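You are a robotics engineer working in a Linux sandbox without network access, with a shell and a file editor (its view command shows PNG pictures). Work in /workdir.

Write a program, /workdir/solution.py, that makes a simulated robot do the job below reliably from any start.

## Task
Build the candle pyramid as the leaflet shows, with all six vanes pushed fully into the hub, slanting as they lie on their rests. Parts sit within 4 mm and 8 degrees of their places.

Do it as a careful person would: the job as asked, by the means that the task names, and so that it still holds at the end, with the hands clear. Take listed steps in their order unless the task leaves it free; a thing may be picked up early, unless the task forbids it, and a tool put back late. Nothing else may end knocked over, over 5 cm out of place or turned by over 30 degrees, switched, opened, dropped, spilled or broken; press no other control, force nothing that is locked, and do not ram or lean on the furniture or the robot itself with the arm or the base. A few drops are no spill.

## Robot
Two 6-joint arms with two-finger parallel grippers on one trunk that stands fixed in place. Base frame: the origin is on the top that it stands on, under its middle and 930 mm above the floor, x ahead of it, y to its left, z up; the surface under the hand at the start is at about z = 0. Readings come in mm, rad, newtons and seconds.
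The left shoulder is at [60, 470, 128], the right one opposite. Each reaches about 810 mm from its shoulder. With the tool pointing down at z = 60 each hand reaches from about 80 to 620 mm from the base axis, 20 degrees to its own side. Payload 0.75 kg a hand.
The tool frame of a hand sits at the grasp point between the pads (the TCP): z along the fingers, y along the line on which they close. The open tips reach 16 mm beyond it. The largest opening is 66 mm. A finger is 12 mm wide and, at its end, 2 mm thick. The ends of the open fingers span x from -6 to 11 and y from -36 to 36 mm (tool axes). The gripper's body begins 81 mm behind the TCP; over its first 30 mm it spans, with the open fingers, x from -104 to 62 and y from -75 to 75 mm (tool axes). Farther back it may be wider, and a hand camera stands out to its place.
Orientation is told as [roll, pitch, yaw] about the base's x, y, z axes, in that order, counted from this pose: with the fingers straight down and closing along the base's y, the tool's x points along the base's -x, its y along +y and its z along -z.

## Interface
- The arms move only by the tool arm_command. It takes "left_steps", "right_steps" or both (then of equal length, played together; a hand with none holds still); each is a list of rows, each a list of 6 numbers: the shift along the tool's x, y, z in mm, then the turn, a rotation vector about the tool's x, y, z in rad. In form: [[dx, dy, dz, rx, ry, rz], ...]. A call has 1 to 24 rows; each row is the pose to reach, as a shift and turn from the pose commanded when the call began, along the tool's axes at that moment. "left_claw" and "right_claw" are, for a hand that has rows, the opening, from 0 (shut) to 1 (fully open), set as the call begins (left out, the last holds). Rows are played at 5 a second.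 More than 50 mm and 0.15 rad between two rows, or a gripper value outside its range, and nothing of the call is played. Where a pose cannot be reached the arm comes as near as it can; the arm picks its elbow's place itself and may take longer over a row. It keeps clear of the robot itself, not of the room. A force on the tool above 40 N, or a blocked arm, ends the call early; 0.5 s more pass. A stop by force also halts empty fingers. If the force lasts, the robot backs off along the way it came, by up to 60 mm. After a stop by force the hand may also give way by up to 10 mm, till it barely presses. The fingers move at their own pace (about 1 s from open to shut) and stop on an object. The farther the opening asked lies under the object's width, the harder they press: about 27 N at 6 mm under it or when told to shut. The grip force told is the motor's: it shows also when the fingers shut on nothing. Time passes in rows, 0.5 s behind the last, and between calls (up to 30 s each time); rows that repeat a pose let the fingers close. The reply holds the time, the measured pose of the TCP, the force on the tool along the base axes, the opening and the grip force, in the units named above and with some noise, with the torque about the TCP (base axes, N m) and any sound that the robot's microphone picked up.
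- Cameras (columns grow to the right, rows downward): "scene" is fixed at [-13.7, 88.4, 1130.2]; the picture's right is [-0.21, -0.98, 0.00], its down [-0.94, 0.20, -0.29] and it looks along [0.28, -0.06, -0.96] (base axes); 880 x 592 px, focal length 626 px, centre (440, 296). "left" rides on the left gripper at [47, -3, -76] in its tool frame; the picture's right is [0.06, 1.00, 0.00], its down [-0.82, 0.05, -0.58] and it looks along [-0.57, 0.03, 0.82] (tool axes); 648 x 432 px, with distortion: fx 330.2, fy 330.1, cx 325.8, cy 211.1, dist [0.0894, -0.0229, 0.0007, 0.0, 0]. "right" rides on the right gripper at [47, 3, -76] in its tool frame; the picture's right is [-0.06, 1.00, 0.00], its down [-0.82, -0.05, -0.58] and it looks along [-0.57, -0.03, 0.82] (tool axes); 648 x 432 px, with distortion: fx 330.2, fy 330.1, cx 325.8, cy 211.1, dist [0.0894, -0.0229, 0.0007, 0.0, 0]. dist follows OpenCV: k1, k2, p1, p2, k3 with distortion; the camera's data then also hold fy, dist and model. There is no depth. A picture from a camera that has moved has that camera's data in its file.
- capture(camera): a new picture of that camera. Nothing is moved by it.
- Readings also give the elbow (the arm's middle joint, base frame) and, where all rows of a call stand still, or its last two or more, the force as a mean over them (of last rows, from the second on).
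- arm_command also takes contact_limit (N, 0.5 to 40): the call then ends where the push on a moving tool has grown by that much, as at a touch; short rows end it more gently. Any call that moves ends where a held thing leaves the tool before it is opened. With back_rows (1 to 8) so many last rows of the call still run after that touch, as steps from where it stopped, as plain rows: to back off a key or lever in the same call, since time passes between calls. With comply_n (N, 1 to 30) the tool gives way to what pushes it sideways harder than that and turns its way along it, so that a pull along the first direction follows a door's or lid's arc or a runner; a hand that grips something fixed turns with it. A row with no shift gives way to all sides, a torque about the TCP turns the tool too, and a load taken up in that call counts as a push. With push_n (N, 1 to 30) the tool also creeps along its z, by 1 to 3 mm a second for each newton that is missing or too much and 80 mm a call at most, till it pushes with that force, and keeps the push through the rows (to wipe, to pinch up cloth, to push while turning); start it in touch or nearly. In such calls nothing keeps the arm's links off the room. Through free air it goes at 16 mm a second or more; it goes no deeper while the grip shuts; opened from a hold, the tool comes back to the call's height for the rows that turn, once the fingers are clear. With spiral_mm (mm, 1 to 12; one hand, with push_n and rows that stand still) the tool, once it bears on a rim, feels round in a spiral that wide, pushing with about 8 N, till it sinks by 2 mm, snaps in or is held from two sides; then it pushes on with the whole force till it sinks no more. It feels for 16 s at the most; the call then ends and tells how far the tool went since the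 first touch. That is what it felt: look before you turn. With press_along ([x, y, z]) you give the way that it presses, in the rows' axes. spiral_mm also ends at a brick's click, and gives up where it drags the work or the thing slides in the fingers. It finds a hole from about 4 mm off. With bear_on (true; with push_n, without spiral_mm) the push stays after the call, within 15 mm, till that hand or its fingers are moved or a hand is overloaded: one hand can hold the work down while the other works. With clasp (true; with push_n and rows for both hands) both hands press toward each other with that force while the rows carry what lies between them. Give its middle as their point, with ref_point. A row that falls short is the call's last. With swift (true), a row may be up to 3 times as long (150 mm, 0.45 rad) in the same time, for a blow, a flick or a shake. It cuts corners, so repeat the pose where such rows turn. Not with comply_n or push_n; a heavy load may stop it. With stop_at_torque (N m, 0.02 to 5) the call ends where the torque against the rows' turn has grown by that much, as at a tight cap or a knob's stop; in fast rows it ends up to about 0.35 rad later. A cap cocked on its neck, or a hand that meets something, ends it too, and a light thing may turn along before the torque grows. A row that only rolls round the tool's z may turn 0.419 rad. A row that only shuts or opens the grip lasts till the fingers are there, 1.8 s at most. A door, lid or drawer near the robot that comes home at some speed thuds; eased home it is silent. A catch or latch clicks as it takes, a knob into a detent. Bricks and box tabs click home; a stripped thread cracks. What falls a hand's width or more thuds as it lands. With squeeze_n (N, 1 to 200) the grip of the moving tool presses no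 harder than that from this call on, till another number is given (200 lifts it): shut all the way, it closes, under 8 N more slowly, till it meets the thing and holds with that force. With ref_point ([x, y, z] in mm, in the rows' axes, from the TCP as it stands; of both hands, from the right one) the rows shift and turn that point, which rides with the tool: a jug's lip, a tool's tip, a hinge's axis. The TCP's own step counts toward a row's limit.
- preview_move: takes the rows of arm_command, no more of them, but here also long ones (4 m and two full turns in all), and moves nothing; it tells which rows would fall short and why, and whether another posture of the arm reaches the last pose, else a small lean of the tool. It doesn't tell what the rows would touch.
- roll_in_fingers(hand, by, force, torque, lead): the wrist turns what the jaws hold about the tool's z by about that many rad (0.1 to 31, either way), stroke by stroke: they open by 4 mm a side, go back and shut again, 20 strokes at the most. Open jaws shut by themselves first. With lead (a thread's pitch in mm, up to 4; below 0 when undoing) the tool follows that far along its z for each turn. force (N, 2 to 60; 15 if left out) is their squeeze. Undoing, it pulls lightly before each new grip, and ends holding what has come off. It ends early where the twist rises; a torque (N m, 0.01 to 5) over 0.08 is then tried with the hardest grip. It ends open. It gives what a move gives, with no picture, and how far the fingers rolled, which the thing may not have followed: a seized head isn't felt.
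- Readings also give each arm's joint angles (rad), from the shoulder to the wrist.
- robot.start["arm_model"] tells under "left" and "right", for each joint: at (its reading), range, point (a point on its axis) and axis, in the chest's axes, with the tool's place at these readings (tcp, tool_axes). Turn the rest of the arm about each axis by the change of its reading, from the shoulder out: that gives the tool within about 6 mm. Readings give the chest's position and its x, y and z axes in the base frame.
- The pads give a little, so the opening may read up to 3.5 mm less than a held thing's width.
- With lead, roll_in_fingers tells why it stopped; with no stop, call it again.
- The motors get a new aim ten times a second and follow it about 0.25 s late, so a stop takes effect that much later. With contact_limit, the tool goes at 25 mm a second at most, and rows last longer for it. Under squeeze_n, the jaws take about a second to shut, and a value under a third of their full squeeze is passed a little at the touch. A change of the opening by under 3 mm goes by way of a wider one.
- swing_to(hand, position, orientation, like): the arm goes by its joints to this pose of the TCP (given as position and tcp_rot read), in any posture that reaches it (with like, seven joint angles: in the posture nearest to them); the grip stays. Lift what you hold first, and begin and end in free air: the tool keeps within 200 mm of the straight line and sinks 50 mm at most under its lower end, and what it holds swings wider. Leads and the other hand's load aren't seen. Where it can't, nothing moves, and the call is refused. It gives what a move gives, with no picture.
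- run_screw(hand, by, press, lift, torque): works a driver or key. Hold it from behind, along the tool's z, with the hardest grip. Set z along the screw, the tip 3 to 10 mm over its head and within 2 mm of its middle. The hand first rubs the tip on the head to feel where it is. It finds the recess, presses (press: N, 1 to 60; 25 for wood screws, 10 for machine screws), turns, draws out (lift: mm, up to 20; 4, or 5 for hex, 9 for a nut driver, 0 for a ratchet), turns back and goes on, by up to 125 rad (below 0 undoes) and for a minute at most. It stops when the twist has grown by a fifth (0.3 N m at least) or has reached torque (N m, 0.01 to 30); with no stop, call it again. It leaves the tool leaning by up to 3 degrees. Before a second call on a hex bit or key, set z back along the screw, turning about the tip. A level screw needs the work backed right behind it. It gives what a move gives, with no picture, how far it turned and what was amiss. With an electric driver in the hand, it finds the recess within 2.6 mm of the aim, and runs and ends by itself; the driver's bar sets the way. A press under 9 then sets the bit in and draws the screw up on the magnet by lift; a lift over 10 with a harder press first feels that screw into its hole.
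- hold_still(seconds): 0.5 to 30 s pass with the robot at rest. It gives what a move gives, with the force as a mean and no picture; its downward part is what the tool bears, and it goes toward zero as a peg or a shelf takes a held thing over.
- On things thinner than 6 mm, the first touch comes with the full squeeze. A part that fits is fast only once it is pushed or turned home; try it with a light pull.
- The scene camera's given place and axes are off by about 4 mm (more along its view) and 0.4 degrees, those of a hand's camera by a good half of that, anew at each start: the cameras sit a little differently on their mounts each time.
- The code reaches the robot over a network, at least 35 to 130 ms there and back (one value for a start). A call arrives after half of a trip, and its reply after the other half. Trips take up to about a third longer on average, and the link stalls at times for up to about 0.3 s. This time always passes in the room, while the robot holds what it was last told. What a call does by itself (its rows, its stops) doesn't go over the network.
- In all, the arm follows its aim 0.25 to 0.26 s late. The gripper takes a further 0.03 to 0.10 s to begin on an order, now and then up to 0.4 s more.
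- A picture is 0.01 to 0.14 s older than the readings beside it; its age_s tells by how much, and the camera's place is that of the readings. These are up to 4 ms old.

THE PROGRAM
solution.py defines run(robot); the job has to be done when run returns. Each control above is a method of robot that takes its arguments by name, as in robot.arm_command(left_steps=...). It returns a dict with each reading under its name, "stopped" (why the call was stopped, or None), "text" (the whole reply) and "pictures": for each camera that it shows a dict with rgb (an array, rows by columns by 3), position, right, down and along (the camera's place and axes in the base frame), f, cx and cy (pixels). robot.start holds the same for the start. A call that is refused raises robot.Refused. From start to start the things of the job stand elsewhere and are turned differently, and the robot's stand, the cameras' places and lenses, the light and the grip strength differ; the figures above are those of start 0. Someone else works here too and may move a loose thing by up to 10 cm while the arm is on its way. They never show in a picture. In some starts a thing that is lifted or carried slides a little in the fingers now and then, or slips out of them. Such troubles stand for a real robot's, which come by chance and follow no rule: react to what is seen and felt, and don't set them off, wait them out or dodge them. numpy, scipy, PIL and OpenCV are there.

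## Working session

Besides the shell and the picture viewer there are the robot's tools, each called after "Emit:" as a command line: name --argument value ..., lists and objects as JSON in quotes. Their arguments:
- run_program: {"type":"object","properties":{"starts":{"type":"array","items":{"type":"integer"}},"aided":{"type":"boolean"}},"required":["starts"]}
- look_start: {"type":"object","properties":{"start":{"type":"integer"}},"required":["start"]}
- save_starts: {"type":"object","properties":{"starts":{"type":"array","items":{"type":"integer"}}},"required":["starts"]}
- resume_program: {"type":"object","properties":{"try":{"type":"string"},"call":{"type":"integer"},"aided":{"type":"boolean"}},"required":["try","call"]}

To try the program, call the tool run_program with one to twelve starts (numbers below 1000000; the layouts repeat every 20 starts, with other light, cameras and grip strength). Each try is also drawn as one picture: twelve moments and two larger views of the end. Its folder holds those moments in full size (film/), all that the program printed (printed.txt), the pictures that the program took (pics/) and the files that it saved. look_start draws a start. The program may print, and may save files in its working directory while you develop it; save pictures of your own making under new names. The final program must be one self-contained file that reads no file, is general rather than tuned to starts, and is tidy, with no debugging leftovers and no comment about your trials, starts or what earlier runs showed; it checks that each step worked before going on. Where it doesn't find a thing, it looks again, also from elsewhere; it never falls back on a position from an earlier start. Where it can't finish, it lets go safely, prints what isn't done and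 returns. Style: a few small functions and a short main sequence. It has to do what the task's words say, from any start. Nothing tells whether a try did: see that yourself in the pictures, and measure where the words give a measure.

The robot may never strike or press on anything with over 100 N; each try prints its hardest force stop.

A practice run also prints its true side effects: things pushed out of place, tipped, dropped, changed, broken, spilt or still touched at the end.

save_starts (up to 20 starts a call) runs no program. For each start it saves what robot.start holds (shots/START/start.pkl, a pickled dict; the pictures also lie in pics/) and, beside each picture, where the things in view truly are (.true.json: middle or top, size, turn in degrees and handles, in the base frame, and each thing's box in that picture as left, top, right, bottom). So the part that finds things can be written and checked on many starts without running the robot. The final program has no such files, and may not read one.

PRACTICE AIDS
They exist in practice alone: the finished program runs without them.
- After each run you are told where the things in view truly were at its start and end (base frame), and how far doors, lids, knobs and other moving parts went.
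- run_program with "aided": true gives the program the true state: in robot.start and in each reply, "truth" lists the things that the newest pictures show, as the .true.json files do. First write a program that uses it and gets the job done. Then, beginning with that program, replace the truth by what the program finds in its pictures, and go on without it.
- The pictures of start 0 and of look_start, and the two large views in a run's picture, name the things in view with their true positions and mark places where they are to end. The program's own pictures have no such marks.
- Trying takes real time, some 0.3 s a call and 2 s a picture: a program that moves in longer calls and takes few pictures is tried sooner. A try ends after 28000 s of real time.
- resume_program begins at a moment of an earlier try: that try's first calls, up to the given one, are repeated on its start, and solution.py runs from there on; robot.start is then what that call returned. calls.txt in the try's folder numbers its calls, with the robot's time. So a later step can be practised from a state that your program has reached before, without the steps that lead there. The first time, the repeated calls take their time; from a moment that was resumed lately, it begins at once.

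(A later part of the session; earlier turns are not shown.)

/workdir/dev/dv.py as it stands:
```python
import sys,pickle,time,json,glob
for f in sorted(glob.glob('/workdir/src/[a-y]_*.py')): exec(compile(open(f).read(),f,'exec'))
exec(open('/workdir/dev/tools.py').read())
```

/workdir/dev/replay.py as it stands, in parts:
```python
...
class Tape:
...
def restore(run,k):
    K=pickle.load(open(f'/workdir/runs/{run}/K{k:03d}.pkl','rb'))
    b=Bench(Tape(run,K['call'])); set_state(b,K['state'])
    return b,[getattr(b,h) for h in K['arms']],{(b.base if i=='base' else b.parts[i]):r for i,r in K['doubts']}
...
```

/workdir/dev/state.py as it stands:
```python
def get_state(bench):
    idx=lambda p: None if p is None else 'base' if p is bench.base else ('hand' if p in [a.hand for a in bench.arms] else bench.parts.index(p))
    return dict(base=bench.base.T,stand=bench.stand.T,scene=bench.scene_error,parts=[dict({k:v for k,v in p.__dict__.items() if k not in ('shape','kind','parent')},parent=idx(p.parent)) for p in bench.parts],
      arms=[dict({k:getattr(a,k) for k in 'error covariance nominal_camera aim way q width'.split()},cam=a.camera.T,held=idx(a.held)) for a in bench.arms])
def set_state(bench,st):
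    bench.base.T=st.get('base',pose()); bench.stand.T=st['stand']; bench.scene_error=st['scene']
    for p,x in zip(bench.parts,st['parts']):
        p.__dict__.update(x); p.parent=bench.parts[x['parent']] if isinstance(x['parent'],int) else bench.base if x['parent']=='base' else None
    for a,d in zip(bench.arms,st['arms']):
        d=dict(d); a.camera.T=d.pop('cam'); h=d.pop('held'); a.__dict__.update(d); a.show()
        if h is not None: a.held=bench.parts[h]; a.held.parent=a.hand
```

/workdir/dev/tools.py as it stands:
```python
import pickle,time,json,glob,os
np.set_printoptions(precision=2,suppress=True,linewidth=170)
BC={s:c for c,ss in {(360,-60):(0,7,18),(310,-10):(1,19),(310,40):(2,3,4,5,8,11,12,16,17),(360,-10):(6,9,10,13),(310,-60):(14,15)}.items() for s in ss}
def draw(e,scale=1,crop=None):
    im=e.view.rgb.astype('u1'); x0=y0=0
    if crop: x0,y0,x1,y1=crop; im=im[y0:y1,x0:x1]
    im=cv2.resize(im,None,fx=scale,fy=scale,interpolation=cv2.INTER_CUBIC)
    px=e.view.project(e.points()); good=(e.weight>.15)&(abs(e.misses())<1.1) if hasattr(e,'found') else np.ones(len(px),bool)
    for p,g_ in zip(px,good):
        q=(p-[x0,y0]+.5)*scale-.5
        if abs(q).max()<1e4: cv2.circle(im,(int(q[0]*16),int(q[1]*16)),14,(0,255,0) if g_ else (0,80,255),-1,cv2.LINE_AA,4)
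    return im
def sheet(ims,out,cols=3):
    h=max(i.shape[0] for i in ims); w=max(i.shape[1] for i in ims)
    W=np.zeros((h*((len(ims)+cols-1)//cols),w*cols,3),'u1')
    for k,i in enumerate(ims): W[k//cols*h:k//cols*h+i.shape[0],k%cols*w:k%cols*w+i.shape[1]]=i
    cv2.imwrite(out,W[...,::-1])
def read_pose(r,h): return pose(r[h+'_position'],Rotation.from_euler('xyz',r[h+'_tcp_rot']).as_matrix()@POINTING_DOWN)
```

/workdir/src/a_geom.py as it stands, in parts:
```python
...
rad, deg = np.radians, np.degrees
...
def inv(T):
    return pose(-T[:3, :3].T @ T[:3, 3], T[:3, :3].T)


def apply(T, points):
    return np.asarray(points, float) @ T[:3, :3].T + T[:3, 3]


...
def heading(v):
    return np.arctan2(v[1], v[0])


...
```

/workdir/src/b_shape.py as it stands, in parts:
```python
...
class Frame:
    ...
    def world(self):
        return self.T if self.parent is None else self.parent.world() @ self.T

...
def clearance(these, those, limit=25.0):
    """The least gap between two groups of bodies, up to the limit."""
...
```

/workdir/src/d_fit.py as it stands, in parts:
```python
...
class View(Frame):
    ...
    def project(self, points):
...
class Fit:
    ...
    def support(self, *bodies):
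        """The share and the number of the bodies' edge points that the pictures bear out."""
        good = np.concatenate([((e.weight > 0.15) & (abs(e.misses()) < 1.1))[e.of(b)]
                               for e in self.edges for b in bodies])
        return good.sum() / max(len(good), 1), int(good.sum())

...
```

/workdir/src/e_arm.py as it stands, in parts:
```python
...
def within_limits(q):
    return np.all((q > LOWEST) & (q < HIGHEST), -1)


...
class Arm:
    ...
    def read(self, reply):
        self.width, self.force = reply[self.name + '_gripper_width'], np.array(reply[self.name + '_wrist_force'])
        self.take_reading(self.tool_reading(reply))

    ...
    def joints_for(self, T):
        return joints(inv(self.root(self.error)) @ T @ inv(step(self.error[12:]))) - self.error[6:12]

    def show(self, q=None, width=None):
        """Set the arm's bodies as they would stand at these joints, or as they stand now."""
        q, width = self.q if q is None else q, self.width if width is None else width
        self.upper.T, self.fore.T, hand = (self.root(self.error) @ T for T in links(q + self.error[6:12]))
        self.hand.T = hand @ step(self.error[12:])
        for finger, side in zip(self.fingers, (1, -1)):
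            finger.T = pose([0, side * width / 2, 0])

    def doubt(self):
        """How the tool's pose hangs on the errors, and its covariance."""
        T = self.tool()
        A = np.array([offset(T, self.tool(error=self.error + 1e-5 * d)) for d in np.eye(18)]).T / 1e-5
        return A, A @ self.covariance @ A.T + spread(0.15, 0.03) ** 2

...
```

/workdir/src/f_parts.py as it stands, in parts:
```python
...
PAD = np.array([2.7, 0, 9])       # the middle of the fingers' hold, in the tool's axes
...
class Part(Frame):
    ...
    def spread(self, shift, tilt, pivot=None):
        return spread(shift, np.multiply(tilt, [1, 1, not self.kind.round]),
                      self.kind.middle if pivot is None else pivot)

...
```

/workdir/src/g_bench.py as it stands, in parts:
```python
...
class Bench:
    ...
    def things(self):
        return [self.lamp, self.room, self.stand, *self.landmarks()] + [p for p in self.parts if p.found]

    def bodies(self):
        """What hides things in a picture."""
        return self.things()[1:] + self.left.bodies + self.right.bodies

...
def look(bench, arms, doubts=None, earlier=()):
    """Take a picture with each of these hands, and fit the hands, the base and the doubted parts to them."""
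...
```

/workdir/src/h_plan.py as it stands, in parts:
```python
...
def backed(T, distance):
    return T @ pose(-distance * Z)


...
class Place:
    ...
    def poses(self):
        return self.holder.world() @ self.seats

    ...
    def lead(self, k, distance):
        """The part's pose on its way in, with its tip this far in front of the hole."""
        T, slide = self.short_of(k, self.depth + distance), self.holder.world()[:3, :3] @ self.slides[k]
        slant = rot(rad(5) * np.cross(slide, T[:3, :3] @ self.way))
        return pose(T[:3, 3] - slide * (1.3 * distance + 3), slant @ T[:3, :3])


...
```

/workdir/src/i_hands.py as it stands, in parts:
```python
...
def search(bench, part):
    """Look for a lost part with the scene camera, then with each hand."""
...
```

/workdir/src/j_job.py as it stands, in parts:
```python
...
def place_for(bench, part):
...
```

```bash
cd /workdir; awk '/before pillar 5/,/before pillar 8/' runs/016_start22/printed.txt | cut -c1-230 | head -40; ls runs/016_start22 | head -5; ls runs/016_start22/pics | head -3; cat dev/replay.py
```

```text
== state before pillar 5 call 327 t417
 grasp pillar left [-90. 345.  15.] tilt0.0 yaw0.0 az-165 lean25 dn cost 1.7 cpu3.4
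 look95 c329 t424 l 1.2mm 0.23d marks 0.85/143 | pillar 0.82/158 d1.9,0.7 [-91.6 344.1  14.9] tilt0.7 yaw-0.0 cpu0.2
  gripped 18.4
   run_in 12 miss [ 1.1  1.1 -1.4]
 look96 c339 t441 l 0.9mm 0.14d r 1.4mm 0.20d marks 0.90/789 | pillar 0.64/269 d3.4,1.0 [ 66.1 -45.6  41.9] tilt0.8 yaw90.0 cpu0.6
   run_in 4 miss [-0.6 -0.1 -0.2]
 look97 c342 t444 l 0.4mm 0.05d r 0.3mm 0.02d marks 0.88/775 | pillar 0.63/268 d0.0,0.0 [ 65.4 -49.3  35.8] tilt0.2 yaw89.5 cpu0.6
   run_in -3.5 miss [1.2 0.5 1.7]
 peek98 c345 t448 | pillar 0.67/283 d0.6,0.1 => short 9.3 aside 1.2 rot [-0.1  0.1  0. ] 
 peek99 c348 t449 | pillar 0.69/289 d0.8,0.5 => short 2.0 aside 0.3 rot [ 0.1 -0.2  0.2] 
 peek100 c351 t451 | pillar 0.69/281 d1.4,0.8 => short 0.2 aside 0.6 rot [ 0.  -0.7 -0.1] 
 look101 c357 t456 l 0.4mm 0.11d r 0.4mm 0.05d marks 0.89/803 | pillar 0.74/300 d0.8,0.7 [ 66.4 -49.   21.1] tilt0.0 yaw89.8 cpu0.5
 judged pillar True short 0.1 aside 0.5 turned 0.1
== state before pillar 6 call 357 t456
 grasp pillar left [-30. 345.  15.] tilt0.0 yaw0.0 az90 lean15 dn cost 1.0 cpu2.3
 look102 c359 t464 l 0.8mm 0.21d marks 0.82/163 | pillar 0.29/69 d1.3,1.4 [-30.2 344.3  16.1] tilt1.4 yaw-0.0 cpu0.3
Setback: the pillar is not as it was seen
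== state before pillar 7 call 359 t464
 grasp pillar left [ 30. 345.  15.] tilt0.0 yaw0.0 az-90 lean25 dn cost 0.7 cpu1.3
 look103 c362 t473 l 1.2mm 0.14d marks 0.82/420 | pillar 0.88/245 d0.1,0.1 [ 30.1 345.   15.1] tilt0.1 yaw0.0 cpu0.4
  gripped 18.4
   run_in 12 miss [-0.5 -0.6 -1. ]
 look104 c372 t488 l 0.4mm 0.18d r 0.8mm 0.21d marks 0.94/1277 | pillar 0.75/359 d1.1,0.9 [67.  68.9 43.3] tilt0.9 yaw-30.3 cpu0.7
   run_in 4 miss [0.1 0.3 0.7]
 look105 c375 t491 l 0.5mm 0.16d r 0.4mm 0.03d marks 0.93/1240 | pillar 0.74/347 d0.1,0.0 [66.5 71.  36.6] tilt0.4 yaw-30.3 cpu0.6
   run_in -3.5 miss [0.9 0.6 0.4]
 peek106 c378 t494 | pillar 0.77/352 d0.7,0.1 => short 8.2 aside 0.4 rot [ 0.1 -0.2  0. ] 
 peek107 c381 t496 | pillar 0.76/337 d0.5,0.2 => short 0.7 aside 0.2 rot [ 0.  -0.2 -0.3] 
 look108 c387 t501 l 0.6mm 0.19d r 0.5mm 0.02d marks 0.90/1278 | pillar 0.85/398 d0.2,0.2 [66.9 71.7 21.4] tilt0.1 yaw-30.4 cpu0.5
 judged pillar True short 0.4 aside 0.4 turned 0.2
== state before pillar 8 call 387 t501
K001.pkl
K002.pkl
K003.pkl
K004.pkl
K005.pkl
000_left.json
000_left.png
000_right.json
"Replay the saved looks of a run offline."
exec(open('/workdir/dev/dv.py').read())
exec(open('/workdir/dev/state.py').read())
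def picfiles(run):
    "call number -> picture file (without ending)"
    calls=[int(l.split()[0]) for l in open(f'/workdir/runs/{run}/calls.txt') if 'capture' in l]
    fs=sorted((f[:-4] for f in glob.glob(f'/workdir/runs/{run}/pics/*.png') if not os.path.basename(f).startswith('000')),key=lambda f:int(os.path.basename(f).split('_')[0]))
    return dict(zip(calls[::-1],fs[::-1]))
def picture(run,call):
    f=picfiles(run)[call]; p=json.load(open(f+'.json')); p['rgb']=cv2.imread(f+'.png')[...,::-1]; return p
class Tape:
    def __init__(s,run,call): s.start=pickle.load(open('/workdir/shots/0/start.pkl','rb')); s.call=call; s.run=run
    def capture(s,camera):
        s.call+=1; assert picfiles(s.run)[s.call].endswith(camera); return dict(pictures={camera:picture(s.run,s.call)})
def restore(run,k):
    K=pickle.load(open(f'/workdir/runs/{run}/K{k:03d}.pkl','rb'))
    b=Bench(Tape(run,K['call'])); set_state(b,K['state'])
    return b,[getattr(b,h) for h in K['arms']],{(b.base if i=='base' else b.parts[i]):r for i,r in K['doubts']}
def zoom(rgb,x,y,w,h,s,gamma=.75):
    im=(255*(np.asarray(rgb)[y:y+h,x:x+w]/255.)**gamma).astype('u1'); return cv2.resize(im,None,fx=s,fy=s,interpolation=cv2.INTER_CUBIC)
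```

```bash
cd /workdir; python3 -c "
import cv2,numpy as np
r='runs/016_start22/'
a=[cv2.imread(r+f)[:, :648] for f in ('L095.jpg','L102.jpg','L103.jpg')]
b=cv2.imread('runs/016_start36/'+'L%03d.jpg'%int([l for l in open('runs/016_start36/printed.txt') if ' c592 ' in l][0].split()[0][4:]))[:,:648]
cv2.imwrite('/tmp/a.png',np.vstack([np.hstack(a[:2]),np.hstack([a[2],b])]))"
```

```text
(no output)
```

View /tmp/a.png

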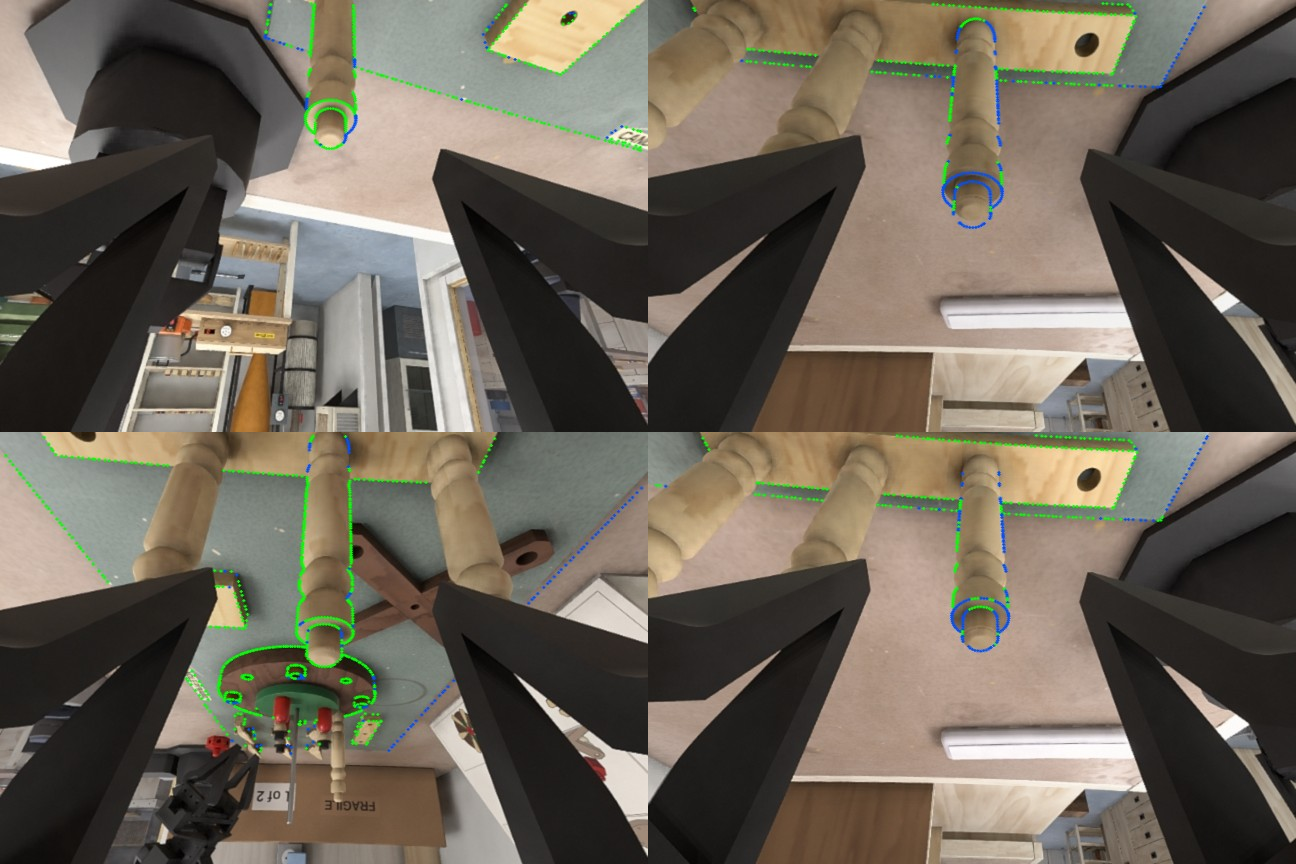

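```bash
cd /workdir; W=260 dev/ev.sh 016_start20 016_start23 016_start27 | grep -E '^(van|####)' | head -32
cat > /tmp/d.py <<'E'
exec(open('/workdir/dev/replay.py').read())
b=Bench(Tape('016_start36',815)); set_state(b,pickle.load(open('/workdir/runs/016_start36/S0815.pkl','rb')))
arm=b.right; part=arm.held; pl=place_for(b,part); grip=inv(part.T)
print('pad on part',apply(grip,PAD), 'hub',b.hub.T[:3,3])
for k in range(6):
    T=pl.poses[k]@grip; q=arm.joints_for(T)
    out=[]
    for P in (T,pl.lead(k,32)@grip,backed(T,45)):
        q=arm.joints_for(P); arm.show(q,20)
        obs=[x for x in b.things() if x not in (b.mat,b.room,arm.held)]
        out.append((bool(within_limits(q)),round(clearance(arm.fingers,obs,6),1),round(clearance(arm.bodies[2:4],obs+[b.room],25),1)))
    print(k,deg(heading(pl.poses[k][:3,0])).round(),deg(arm.joints_for(T)).round(),out,pl.costs[k].round(1))
E
OMP_NUM_THREADS=1 python3 /tmp/d.py; cat dev/dv.py
```

```text
#### 016_start20
van10 c550 t664: raz90/lean20/dn g6.7 > 12.8 > 12.3! > 10.8 3.5 -0.6! > 11.6 3.8 -0.5 <swing 61> 2.1 1.3 0.6 [T 0.3 0.5 2.5]
van11 c625 t738: raz90/lean20/dn g6.6 > 12.3 5.3 2.6! > 13.1! > 12.1! > 11.8! > 12.0! <the vane does not go into its hole>
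van11 c688 t800: > 12.8 > 12.5 > 12.1 4.8 -0.3 <swing 62> 2.0 3.6 4.2! > 13.5 > 14.3 > 13.2 > 14.5 > 12.7 <the vane does not go into its hole>
van11 c783 t887: > 11.7 5.2 -0.3 <swing 65> 2.9 4.4! > 13.0! > 12.8! > 12.0! > 11.1! > 13.8! <the vane does not go into its hole>
van11 c856 t956: > 14.2! > 8.3! > 12.7! > 17.0! > 13.5! <the vane does not go into its hole>
van11 c906 t1002: > 0.9! > 5.3! > 3.0! > 3.1! > 12.6! <the vane does not go into its hole>
van11 c956 t1047: > 6.0! > 5.4! > 6.5! > 6.4! > 6.4! <the vane does not go into its hole>
van11 c1006 t1095: > 7.4! > 6.4! > 5.8! > 9.5! > 4.8! <the vane does not go into its hole>
van11 c1056 t1143: > 9.6! > 10.4! > 10.2! > 10.8! > 9.2! <the vane does not go into its hole>
van11 c1106 t1188: > 9.5! > 11.2! > 11.1! > 11.0! > 9.3! <the vane does not go into its hole>
van11 c1156 t1233: > 11.1! > 11.0! > 10.8! > 11.0! > 12.3! <the vane does not go into its hole>
van11 c1206 t1278: > 11.3! > 10.4! > 10.1! > 2.8! > 12.3! <the vane does not go into its hole>
van11 c1256 t1326: > 7.8! > 2.5! > 1.8! > 5.2! > 5.9! <the vane does not go into its hole>
van11 c1306 t1371: > 5.2! > 5.7! > 5.9! > 11.5! > 10.0! <the vane does not go into its hole>
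van11 c1356 t1416: <no way to put the vane in>
van11 c1356 t1416: <no way to put the vane in> <Stopped: the vane step could not be finished> <Not in place: 5 x vane>
#### 016_start23
van10 c664 t776: raz90/lean25/dn g6.9 > 10.4 2.5 0.2! > 15.3! > 9.6! > 13.9! > 12.5! <the vane does not go into its hole>
van10 c727 t837: > 11.7! > 14.3! > 12.9! > 12.4! > 9.7! <the vane does not go into its hole>
van10 c777 t882: > 9.0! > 11.6! !804 ['right hand (row 2: the arm would meet the other arm; short by 28.0 mm > 21.8! !807 ['the right wrist leant on something, up to 4 N'] > 15.1! !819 ['right hand (row 2: the arm would meet the other arm; short by 9.0 mm  > 2
van10 c827 t929: <no way to put the vane in>
van10 c827 t929: <no way to put the vane in> <Stopped: the vane step could not be finished> !837 ['heard: thud'] <Not in place: 6 x vane>
#### 016_start27
van10 c442 t600: raz90/lean20/dn g6.6 > 11.5 5.9 3.0! > 11.7 5.6 2.3! > 6.9! > -0.8! > -0.5! <the vane does not go into its hole>
van10 c511 t668: > -0.4! > -0.3! > -0.2! > -0.3! > -0.4! <the vane does not go into its hole>
van10 c561 t714: > -0.4! > -0.3! > 0.2! > 0.0! > -0.2! <the vane does not go into its hole>
van10 c611 t760: > 4.5! > -0.3! > -0.0! > -0.4! > 5.1! <the vane does not go into its hole>
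van10 c661 t808: > -0.3! > -0.1! > 0.0! > -0.1! > 0.1! <the vane does not go into its hole>
van10 c711 t855: > -0.3! > -0.7! > -1.0! > 1.9! > 1.4! <the vane does not go into its hole>
van10 c761 t902: > 0.2! > 0.5! > -0.0! > 0.1! > 0.3! <the vane does not go into its hole>
van10 c811 t948: > 0.7! > 0.5! > 0.4! > 0.3! > 0.4! <the vane does not go into its hole>
pad on part [21.61 -0.03  2.2 ] hub [  0.12  -0.24 166.28]
0 -179.0 [ 74.  36.  46. -21.  90.  73.] [(True, np.float64(0.6), 25), (True, 6, 25), (True, 6, 25)] 7.6
1 -119.0 [63. 18. 76.  2. 61.  4.] [(True, np.float64(0.6), 25), (True, 6, 25), (True, 6, 25)] 0.1
2 -59.0 [ 52.  33.  52.  27.  85. -68.] [(True, np.float64(0.6), 25), (True, 6, 25), (True, 6, 25)] 10.4
3 1.0 [  53.   57.   11.   28.  124. -114.] [(False, np.float64(-2.8), 25), (False, 6, 25), (False, 6, 25)] 38.6
4 61.0 [  62.   59.   11.    5.  134. -176.] [(False, np.float64(-5.5), np.float64(-11.8)), (False, np.float64(3.4), np.float64(-1.8)), (False, np.float64(4.6), np.float64(1.1))] 76.4
5 121.0 [ 71.  57.  11. -19. 126. 121.] [(False, np.float64(-4.4), np.float64(18.6)), (False, 6, 25), (False, 6, 25)] 33.1
import sys,pickle,time,json,glob
for f in sorted(glob.glob('/workdir/src/[a-y]_*.py')): exec(compile(open(f).read(),f,'exec'))
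exec(open('/workdir/dev/tools.py').read())
```

```bash
cd /workdir; W=200 dev/ev.sh 016_start23 | grep -E '^(cro|hub)'; awk '/before hub/,/before vane/' runs/016_start23/printed.txt | grep -E 'peek|run_in -' | cut -c1-150 | head -20; awk '/before hub/,/before vane/' runs/016_start23/printed.txt | grep look | cut -c1-170 | head -5;  awk '/before cross/,/before hub/' runs/016_start23/printed.txt | grep -E 'look|peek' | cut -c1-170 | head -8
```

```text
cro9 c502 t611: laz-135/lean35/dn g24.9 > 39.9 > 39.7 > 33.8 27.3 22.4 16.9 10.1 2.7 0.5 [T 0.4 0.4 0.2]
hub1 c562 t672: idF raz-60/lean26/dn g14.1 > 15.7 > 15.7 > 15.6 > 14.1 > 15.9 <the hub does not go into its hole>
hub1 c623 t742: > 15.9 > 15.9 > 12.0 3.2 0.6 [T 0.1 0.4 0.9]
   run_in -3.5 miss [0.1 0.8 3.8]
 peek162 c584 t710 | hub 0.94/363 d0.4,0.3 => short 15.7 aside 1.2 rot [ 0.1 -0.1  0.2] 
   run_in -3.5 miss [0.2 0.1 3.8]
 peek165 c593 t718 | hub 0.93/358 d0.9,0.2 => short 15.7 aside 1.0 rot [0.5 0.2 0.2] 
   run_in -3.5 miss [-0.  -0.2  3.7]
 peek168 c602 t725 | hub 0.94/362 d0.5,0.2 => short 15.6 aside 0.4 rot [-0.2  0.2  0.1] 
   run_in -3.5 miss [ 1.  -0.8  1.8]
 peek171 c611 t733 | hub 0.96/364 d0.7,0.5 => short 14.1 aside 0.7 rot [-0.6 -0.1 -0.1] 
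   run_in -3.5 miss [0.3 0.1 3.9]
 peek174 c620 t740 | hub 0.94/360 d1.0,0.1 => short 15.9 aside 0.9 rot [0.1 0.3 0.1] 
   run_in -3.5 miss [-0.4  0.4  3.9]
 peek178 c634 t752 | hub 0.94/361 d0.5,0.1 => short 15.9 aside 1.0 rot [0.3 0.1 0.2] 
   run_in -3.5 miss [1.4 0.  3.8]
 peek181 c643 t760 | hub 0.96/368 d1.0,0.2 => short 15.9 aside 1.3 rot [ 0.3 -0.1 -0.1] 
   run_in -3.5 miss [ 0.6 -0.4 -0. ]
 peek184 c652 t767 | hub 0.94/354 d0.7,0.3 => short 12.0 aside 0.5 rot [0.2 0.4 0.2] 
 peek185 c655 t769 | hub 0.92/348 d0.6,0.4 => short 3.2 aside 1.4 rot [-0.1 -0.2 -0.1] 
 peek186 c658 t770 | hub 0.87/330 d1.0,0.1 => short 0.6 aside 0.6 rot [0.  0.1 0.1] 
 look157 c564 t676 r 2.2mm 0.17d marks 0.62/215 cpu0.2
 look158 c566 t680 r 0.5mm 0.15d marks 0.81/212 cpu0.1
 look159 c568 t687 r 1.9mm 0.19d marks 0.64/436 | hub 0.87/445 d0.4,1.2 [ 136.9 -406.    -0.8] tilt0.5 yaw-105.0 cpu0.4
 look160 c578 t704 r 0.8mm 0.05d l 1.7mm 0.10d marks 0.84/425 | hub 0.95/371 d2.9,0.8 [ -0.9   0.2 189. ] tilt0.6 yaw-0.7 cpu0.5
 look161 c581 t707 r 0.7mm 0.07d l 0.4mm 0.02d marks 0.85/423 | hub 0.94/362 d0.1,0.2 [ -1.    0.7 185.2] tilt0.5 yaw0.2 cpu0.4
 look140 c504 t615 l 0.8mm 0.33d marks 0.69/241 | cross 0.86/440 d0.4,0.2 [111.8 214.7  11.8] tilt0.2 yaw45.0 cpu0.4
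 look141 c514 t633 l 1.0mm 0.24d r 1.5mm 0.35d marks 0.85/480 | cross 0.77/563 d1.3,1.5 [  0.7  -1.4 191.6] tilt0.6 yaw46.3 cpu0.7
 look142 c517 t637 l 0.7mm 0.20d r 1.6mm 0.30d marks 0.86/497 | cross 0.85/807 d0.9,1.6 [  1.4   1.6 185.6] tilt1.6 yaw44.3 cpu0.5
 peek143 c520 t640 | cross 0.80/604 d0.6,0.2 => short 39.9 aside 0.4 rot [-0.6 -0.2  0.3] 
 look144 c523 t641 l 0.6mm 0.22d r 0.1mm 0.01d marks 0.82/481 | cross 0.79/590 d0.1,0.1 [ -1.1   2.6 186.4] tilt0.4 yaw45.0 cpu0.6
 look145 c526 t644 l 1.0mm 0.21d r 0.5mm 0.07d marks 0.81/471 | cross 0.83/631 d0.1,0.1 [ -0.1   1.1 183. ] tilt0.6 yaw44.9 cpu0.5
 peek146 c529 t648 | cross 0.83/630 d0.8,0.2 => short 39.7 aside 1.0 rot [-0.3 -0.3  0. ] 
 look147 c532 t649 l 1.0mm 0.18d r 0.1mm 0.02d marks 0.85/481 | cross 0.78/578 d0.1,0.1 [ -1.    2.1 189.1] tilt0.4 yaw44.9 cpu0.6
```

```bash
cd /workdir; grep -n -m12 -E 'grasp singer|identify singer|staging|out of reach|would meet' runs/016_start30/printed.txt | cut -c1-260; grep -n -E 'grasp singer|identify singer|staging' runs/016_start27/printed.txt | cut -c1-200; python3 - <<'E'
import json,glob
for s in (10,7):
    for t in json.load(open(f'/workdir/shots/{s}/pics/000_scene.true.json'))['things']:
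        if 'singer' in t['name']: print(s,t['centre'],t['tilt'],t['yaw'])
E
```

```text
29: identify singer True [-166.5 -368.3    5.7] tilt86.7 yaw-179.9 cpu0.6
30: grasp singer left [-166.5 -368.3    5.7] tilt86.7 yaw-179.9 None cost inf cpu1.1
31: staging 16 cpu11.4
32: grasp singer right [-166.5 -368.3    5.7] tilt86.7 yaw-179.9 az-180 lean3 up cost 12.1 cpu2.2
33:  ! call 71 arm_command None ["right hand out of reach, approached as far as the arm can: row 11 (row 11: the arm would meet the robot's body; short by 4.0 mm and 0.122 rad)"]
35:  ! call 75 arm_command None ["right hand out of reach, approached as far as the arm can: row 10 (row 10: the arm would meet the robot's body; short by 7.0 mm and 0.07 rad)"]
36:  ! call 76 arm_command None ["right hand out of reach, approached as far as the arm can: row 12 (row 12: the arm would meet the robot's body; short by 3.0 mm and 0.035 rad)"]
37:  ! call 77 arm_command None ["right hand out of reach, approached as far as the arm can: row 17 (row 17: the arm would meet the robot's body; short by 5.0 mm and 0.07 rad)"]
39:  ! call 79 arm_command None ['right hand out of reach, approached as far as the arm can: row 10 (row 10: joint 6 at its end (1 is at the shoulder); short by 4.0 mm and 0.07 rad)']
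43:  ! call 84 arm_command None ['right hand out of reach, approached as far as the arm can: row 1 (row 1: joint 6 at its end (1 is at the shoulder); short by 12.0 mm and 0.122 rad)']
45: identify singer False [ 135.5 -384.     5.8] tilt70.0 yaw-100.0 cpu0.0
46:  ! call 86 arm_command None ['right hand out of reach, approached as far as the arm can: row 1 (row 1: joint 6 at its end (1 is at the shoulder); short by 36.0 mm and 0.017 rad)']
36: identify singer True [ 156.4 -187.8   21. ] tilt89.1 yaw-0.4 cpu0.6
37: grasp singer left [ 156.4 -187.8   21. ] tilt89.1 yaw-0.4 None cost inf cpu0.6
38: staging 16 cpu9.3
39: grasp singer right [ 156.4 -187.8   21. ] tilt89.1 yaw-0.4 az-0 lean1 dn cost 7.9 cpu0.5
44: identify singer True [ 170.  -295.9   21.8] tilt89.9 yaw-5.1 cpu0.6
45: grasp singer right [ 170.  -295.9   21.8] tilt89.9 yaw-5.1 az88 lean45 up cost 1.7 cpu0.7
65: identify singer True [ 106.3 -231.1    9.2] tilt0.7 yaw0.0 cpu0.4
66: grasp singer right [ 106.3 -231.1    9.2] tilt0.7 yaw0.0 az-15 lean34 dn cost 1.0 cpu2.1
93: identify singer True [  94.4 -166.5    8.5] tilt0.9 yaw0.0 cpu0.6
94: grasp singer right [  94.4 -166.5    8.5] tilt0.9 yaw0.0 az150 lean36 dn cost 0.3 cpu1.4
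10 [160.0, -168.0, 30.0] 0 -38.0
10 [492.0, -427.0, 10.0] 90 0.0
10 [164.0, -377.0, 10.0] 90 92.0
7 [454.0, -225.0, 42.0] 0 60.0
7 [546.0, -248.0, 22.0] 90 -90.0
7 [465.0, -291.0, 42.0] 0 -139.0
```

```bash
cd /workdir; cat > /tmp/d.py <<'E'
exec(open('/workdir/dev/replay.py').read())
ims=[]
for k in (141,142,160,161,163):
    b,arms,d=restore('016_start23',k)
    tt=b.turntable; d[tt]=tt.spread(0.3,[1.5,1.5,5],0*Z)
    if k>150: d[b.cross]=b.cross.spread(1,1)
    f=look(b,arms,d)
    print(k,'tip',apply(tt.world(),[0,0,157])[:2],'sd',deg(np.sqrt(np.diag(f.doubt(tt))[3:5])),f.support(tt),'cross',b.cross.world()[:3,3],'base',b.base.T[:2,3],'hub',b.hub.world()[:3,3])
    if k in (141,160):
        for e in f.edges:
            x,y=e.view.project(np.array([0,0,175.])).astype(int); x=np.clip(x,55,590); y=np.clip(y,55,375)
            ims.append(draw(e,3,(x-55,y-55,x+55,y+55)))
sheet(ims,'/tmp/a.png',4)
E
OMP_NUM_THREADS=1 python3 /tmp/d.py
```

```text
141 tip [-0.85  1.  ] sd [0.55 0.31] (np.float64(0.8762886597938144), 170) cross [  0.71  -1.43 191.64] base [ 0.13 -0.06] hub [ 137.65 -404.18    0.  ]
142 tip [-0.62  0.88] sd [0.56 0.32] (np.float64(0.8777777777777778), 158) cross [  1.44   1.58 185.6 ] base [0.13 0.05] hub [ 137.65 -404.18    0.  ]
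160 tip [ 0.67 -0.72] sd [0.25 0.12] (np.float64(0.9308510638297872), 175) cross [  0.15   0.14 142.08] base [0.2  0.23] hub [ -0.81   0.52 188.93]
161 tip [ 0.32 -0.58] sd [0.3  0.14] (np.float64(0.9340659340659341), 170) cross [  0.17   0.18 142.18] base [0.22 0.23] hub [ -0.96   0.92 185.4 ]
163 tip [ 0.65 -0.58] sd [0.26 0.12] (np.float64(0.9576719576719577), 181) cross [  0.3    0.1  142.14] base [0.3  0.24] hub [  0.33   0.94 188.89]
```

View /tmp/a.png

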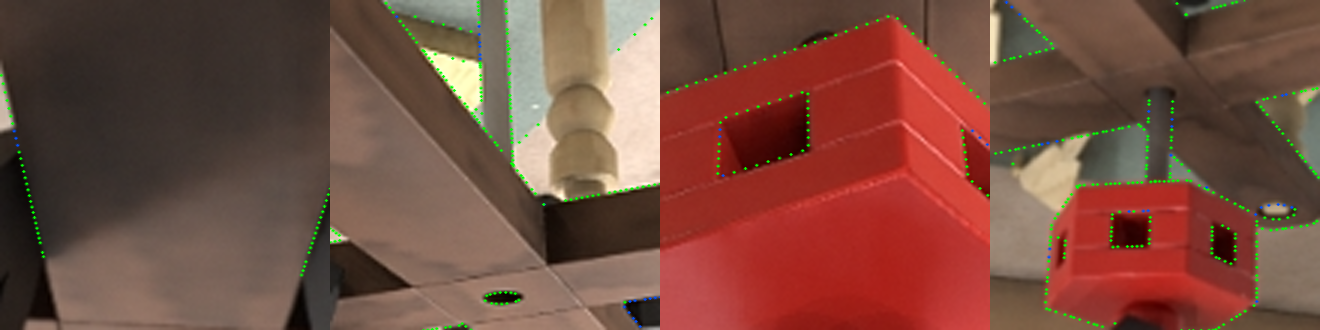

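```bash
cd /workdir; cat > /tmp/d.py <<'E'
exec(open('/workdir/dev/replay.py').read())
import re
L=pickle.load(open('/workdir/runs/016_start30/log.pkl','rb'))['follow']
b,_,_=restore('016_start30',12); arm=b.right
t0=[int(re.search(r' t(\d+)',l)[1]) for l in open('/workdir/runs/016_start30/printed.txt') if l.startswith('== state')]
print(t0[:4])
for n,t,q0,path,aim,q,way,_,f,held in L:
    if n=='right' and t0[1]<t<t0[1]+75:
        arm.show(q,30); 
        print(round(t),len(path),deg(path[-1]).round(),deg(q-path[-1]).round(1),'hand-upper %.0f hand-stand %.0f fore-stand %.0f'%(clearance([arm.hand],[arm.upper],99),clearance([arm.hand,*arm.fingers],[b.stand],99),clearance([arm.fore],[b.stand],99)))
E
OMP_NUM_THREADS=1 python3 /tmp/d.py 2>&1 | head -14; grep -E '^(69|70|71|72|73|74|75|76) ' runs/016_start30/calls.txt | cut -c1-90; cat dev/plan.py
```

```text
[52, 100, 145, 149]
106 16 [ 45. -29. 142.   4.  62. 148.] [ 0.1 -0.3  0.   0.  -0.  -0. ] hand-upper 59 hand-stand 55 fore-stand 99
124 14 [ 35. -32. 150.   3.  65.  33.] [ 3.   0.7 -2.2  0.1 -0.8 32.1] hand-upper 38 hand-stand 18 fore-stand 99
129 9 [ 37. -27. 156.   2.  52.  35.] [ 2.9  1.2 -3.4 -0.6  0.9 34.2] hand-upper 41 hand-stand 14 fore-stand 99
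132 9 [ 35. -26. 161.   2.  46.  32.] [ 5.3  0.7 -6.4 -1.1  3.6 48.7] hand-upper 49 hand-stand 17 fore-stand 99
135 11 [ 32. -26. 164.   2.  44.  30.] [ 9.   1.1 -9.8 -2.7  6.1 67.9] hand-upper 50 hand-stand 17 fore-stand 99
139 15 [ 29. -27. 168.   2.  40.  27.] [ 12.2   1.7 -14.1  -3.9   9.7  90.6] hand-upper 41 hand-stand 14 fore-stand 99
143 1 [ 42. -25. 153.  -2.  50. 117.] [-13.4   1.4 -11.7  -2.7  12.   58.1] hand-upper 57 hand-stand 49 fore-stand 99
147 13 [  9.  25.  78.   4.  73. 143.] [ 18.2 -48.9  63.4  -8.6 -10.4  32.2] hand-upper 58 hand-stand 49 fore-stand 99
149 19 [ 9. 12. 99.  4. 75. 23.] [ 18.  -34.3  45.6  -7.4 -16.7 152.4] hand-upper 53 hand-stand 33 fore-stand 99
159 5 [ 45. -29. 143.   4.  62. 149.] [ 0.1  0.4 -0.1 -0.1 -0.3  0.2] hand-upper 58 hand-stand 53 fore-stand 99
69 105.8 s arm_command
70 106.0 s capture
71 124.3 s arm_command
72 124.5 s capture
73 126.0 s arm_command
74 129.1 s arm_command
75 131.7 s arm_command
76 134.7 s arm_command
"Offline: grasp planning on the true layouts."
import sys,os,glob
src=''.join(open(f).read() for f in sorted(glob.glob('/workdir/src/[a-y]_*.py')))+open('/workdir/dev/tools.py').read(); exec(compile(src,'solution.py','exec'))
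class R0:
    def __init__(s,st): s.start=st
def true_bench(s):
    st=pickle.load(open(f'/workdir/shots/{s}/start.pkl','rb')); b=Bench(R0(st)); b.stand.T=pose(-np.r_[BC[s],0]); tr={}
    for c in ('scene','left','right'):
        for t in json.load(open(f'/workdir/shots/{s}/pics/000_{c}.true.json'))['things']: tr[t['name'],tuple(t['centre'])]=t
    for name,ps in (('green turntable',[b.turntable]),('vane hub',[b.hub]),('carol singer',b.singers)):
        for p,t in zip(ps,[t for t in tr.values() if t['name']==name]):
            R=rot(rad(t['yaw'])*Z)@rot(rad(t['tilt'])*Y); p.T=pose(np.array(t['centre'])-np.r_[BC[s],0]-R@(sum(p.kind.shape.bounds)/2),R); p.found=p.sure=True
    for a in b.arms: a.q=PARKED.copy(); a.show()
    return b
def desc(T): return 'az%.0f lean%.0f %s'%(deg(heading(T[:3,2])),angle_between(T[:3,2],-Z),'up' if T[2,0]>0 else 'dn')
def seat(b,p,place,k):
    p.parent=None; p.T=place.poses[k]; p.fitted=True; p.ride(place.holder)
if __name__=='__main__':
  for s in map(int,sys.argv[1:]):
    b=true_bench(s); out=f'{s}:'
    for p in [b.turntable,*sorted(b.singers,key=lambda p:p.T[2,2])]+([*b.pillars,b.cross,b.hub,*b.vanes] if os.environ.get('ALL') else []):
        if not p.found: continue
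        place=place_for(b,p); t=time.time()
        arms=[b.right] if p.kind is VANE else b.arms; c,a,g=best_grasp(b,p,place,arms)
        if c>AWKWARD:
            p.lying=p.T[:3,:3]; t1=time.time(); sp=staging(b,p,place,arms); t2=time.time(); c1,a,g=best_grasp(b,p,sp,b.arms); out+=f' [STAGE {c:.1f} n{len(sp.seats)} c{c1:.1f} t{t1-t:.0f},{t2-t1:.0f},{time.time()-t2:.0f}'
            if g is not None:
                G=p.world()@g; p.found=False; k,_=choose_place(b,a,p,g,sp,a.joints_for(G),{}); p.found=True; p.T=sp.poses[k]; out+=f' {desc(G)} to {p.middle().round()}]'
                c,a,g=best_grasp(b,p,place,arms)
        if g is None: k=0; out+=f' | {p.kind.name[:3]} NONE {p.middle().round()}'
        else:
            G=p.world()@g; p.found=False; k,_=choose_place(b,a,p,g,place,a.joints_for(G),{}); p.found=True
            out+=f' | {p.kind.name[:3]} {a.name[0]} {c:.1f}'+(f' ({desc(G)}>{desc(place.poses[k]@g)})' if p.kind in (SINGER,HUB,TURNTABLE) else '')
        seat(b,p,place,k)
        if p.kind is VANE:
            f=free_seats(b.hub,SOCKETS,b.vanes)
            if f: b.hub.T=turn(min([turn_to_face(b,(b.hub.world()@T)[:3,0]) for T in f],key=lambda a:abs(a-.2))*Z)@b.hub.T
    print(out,flush=True)
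```

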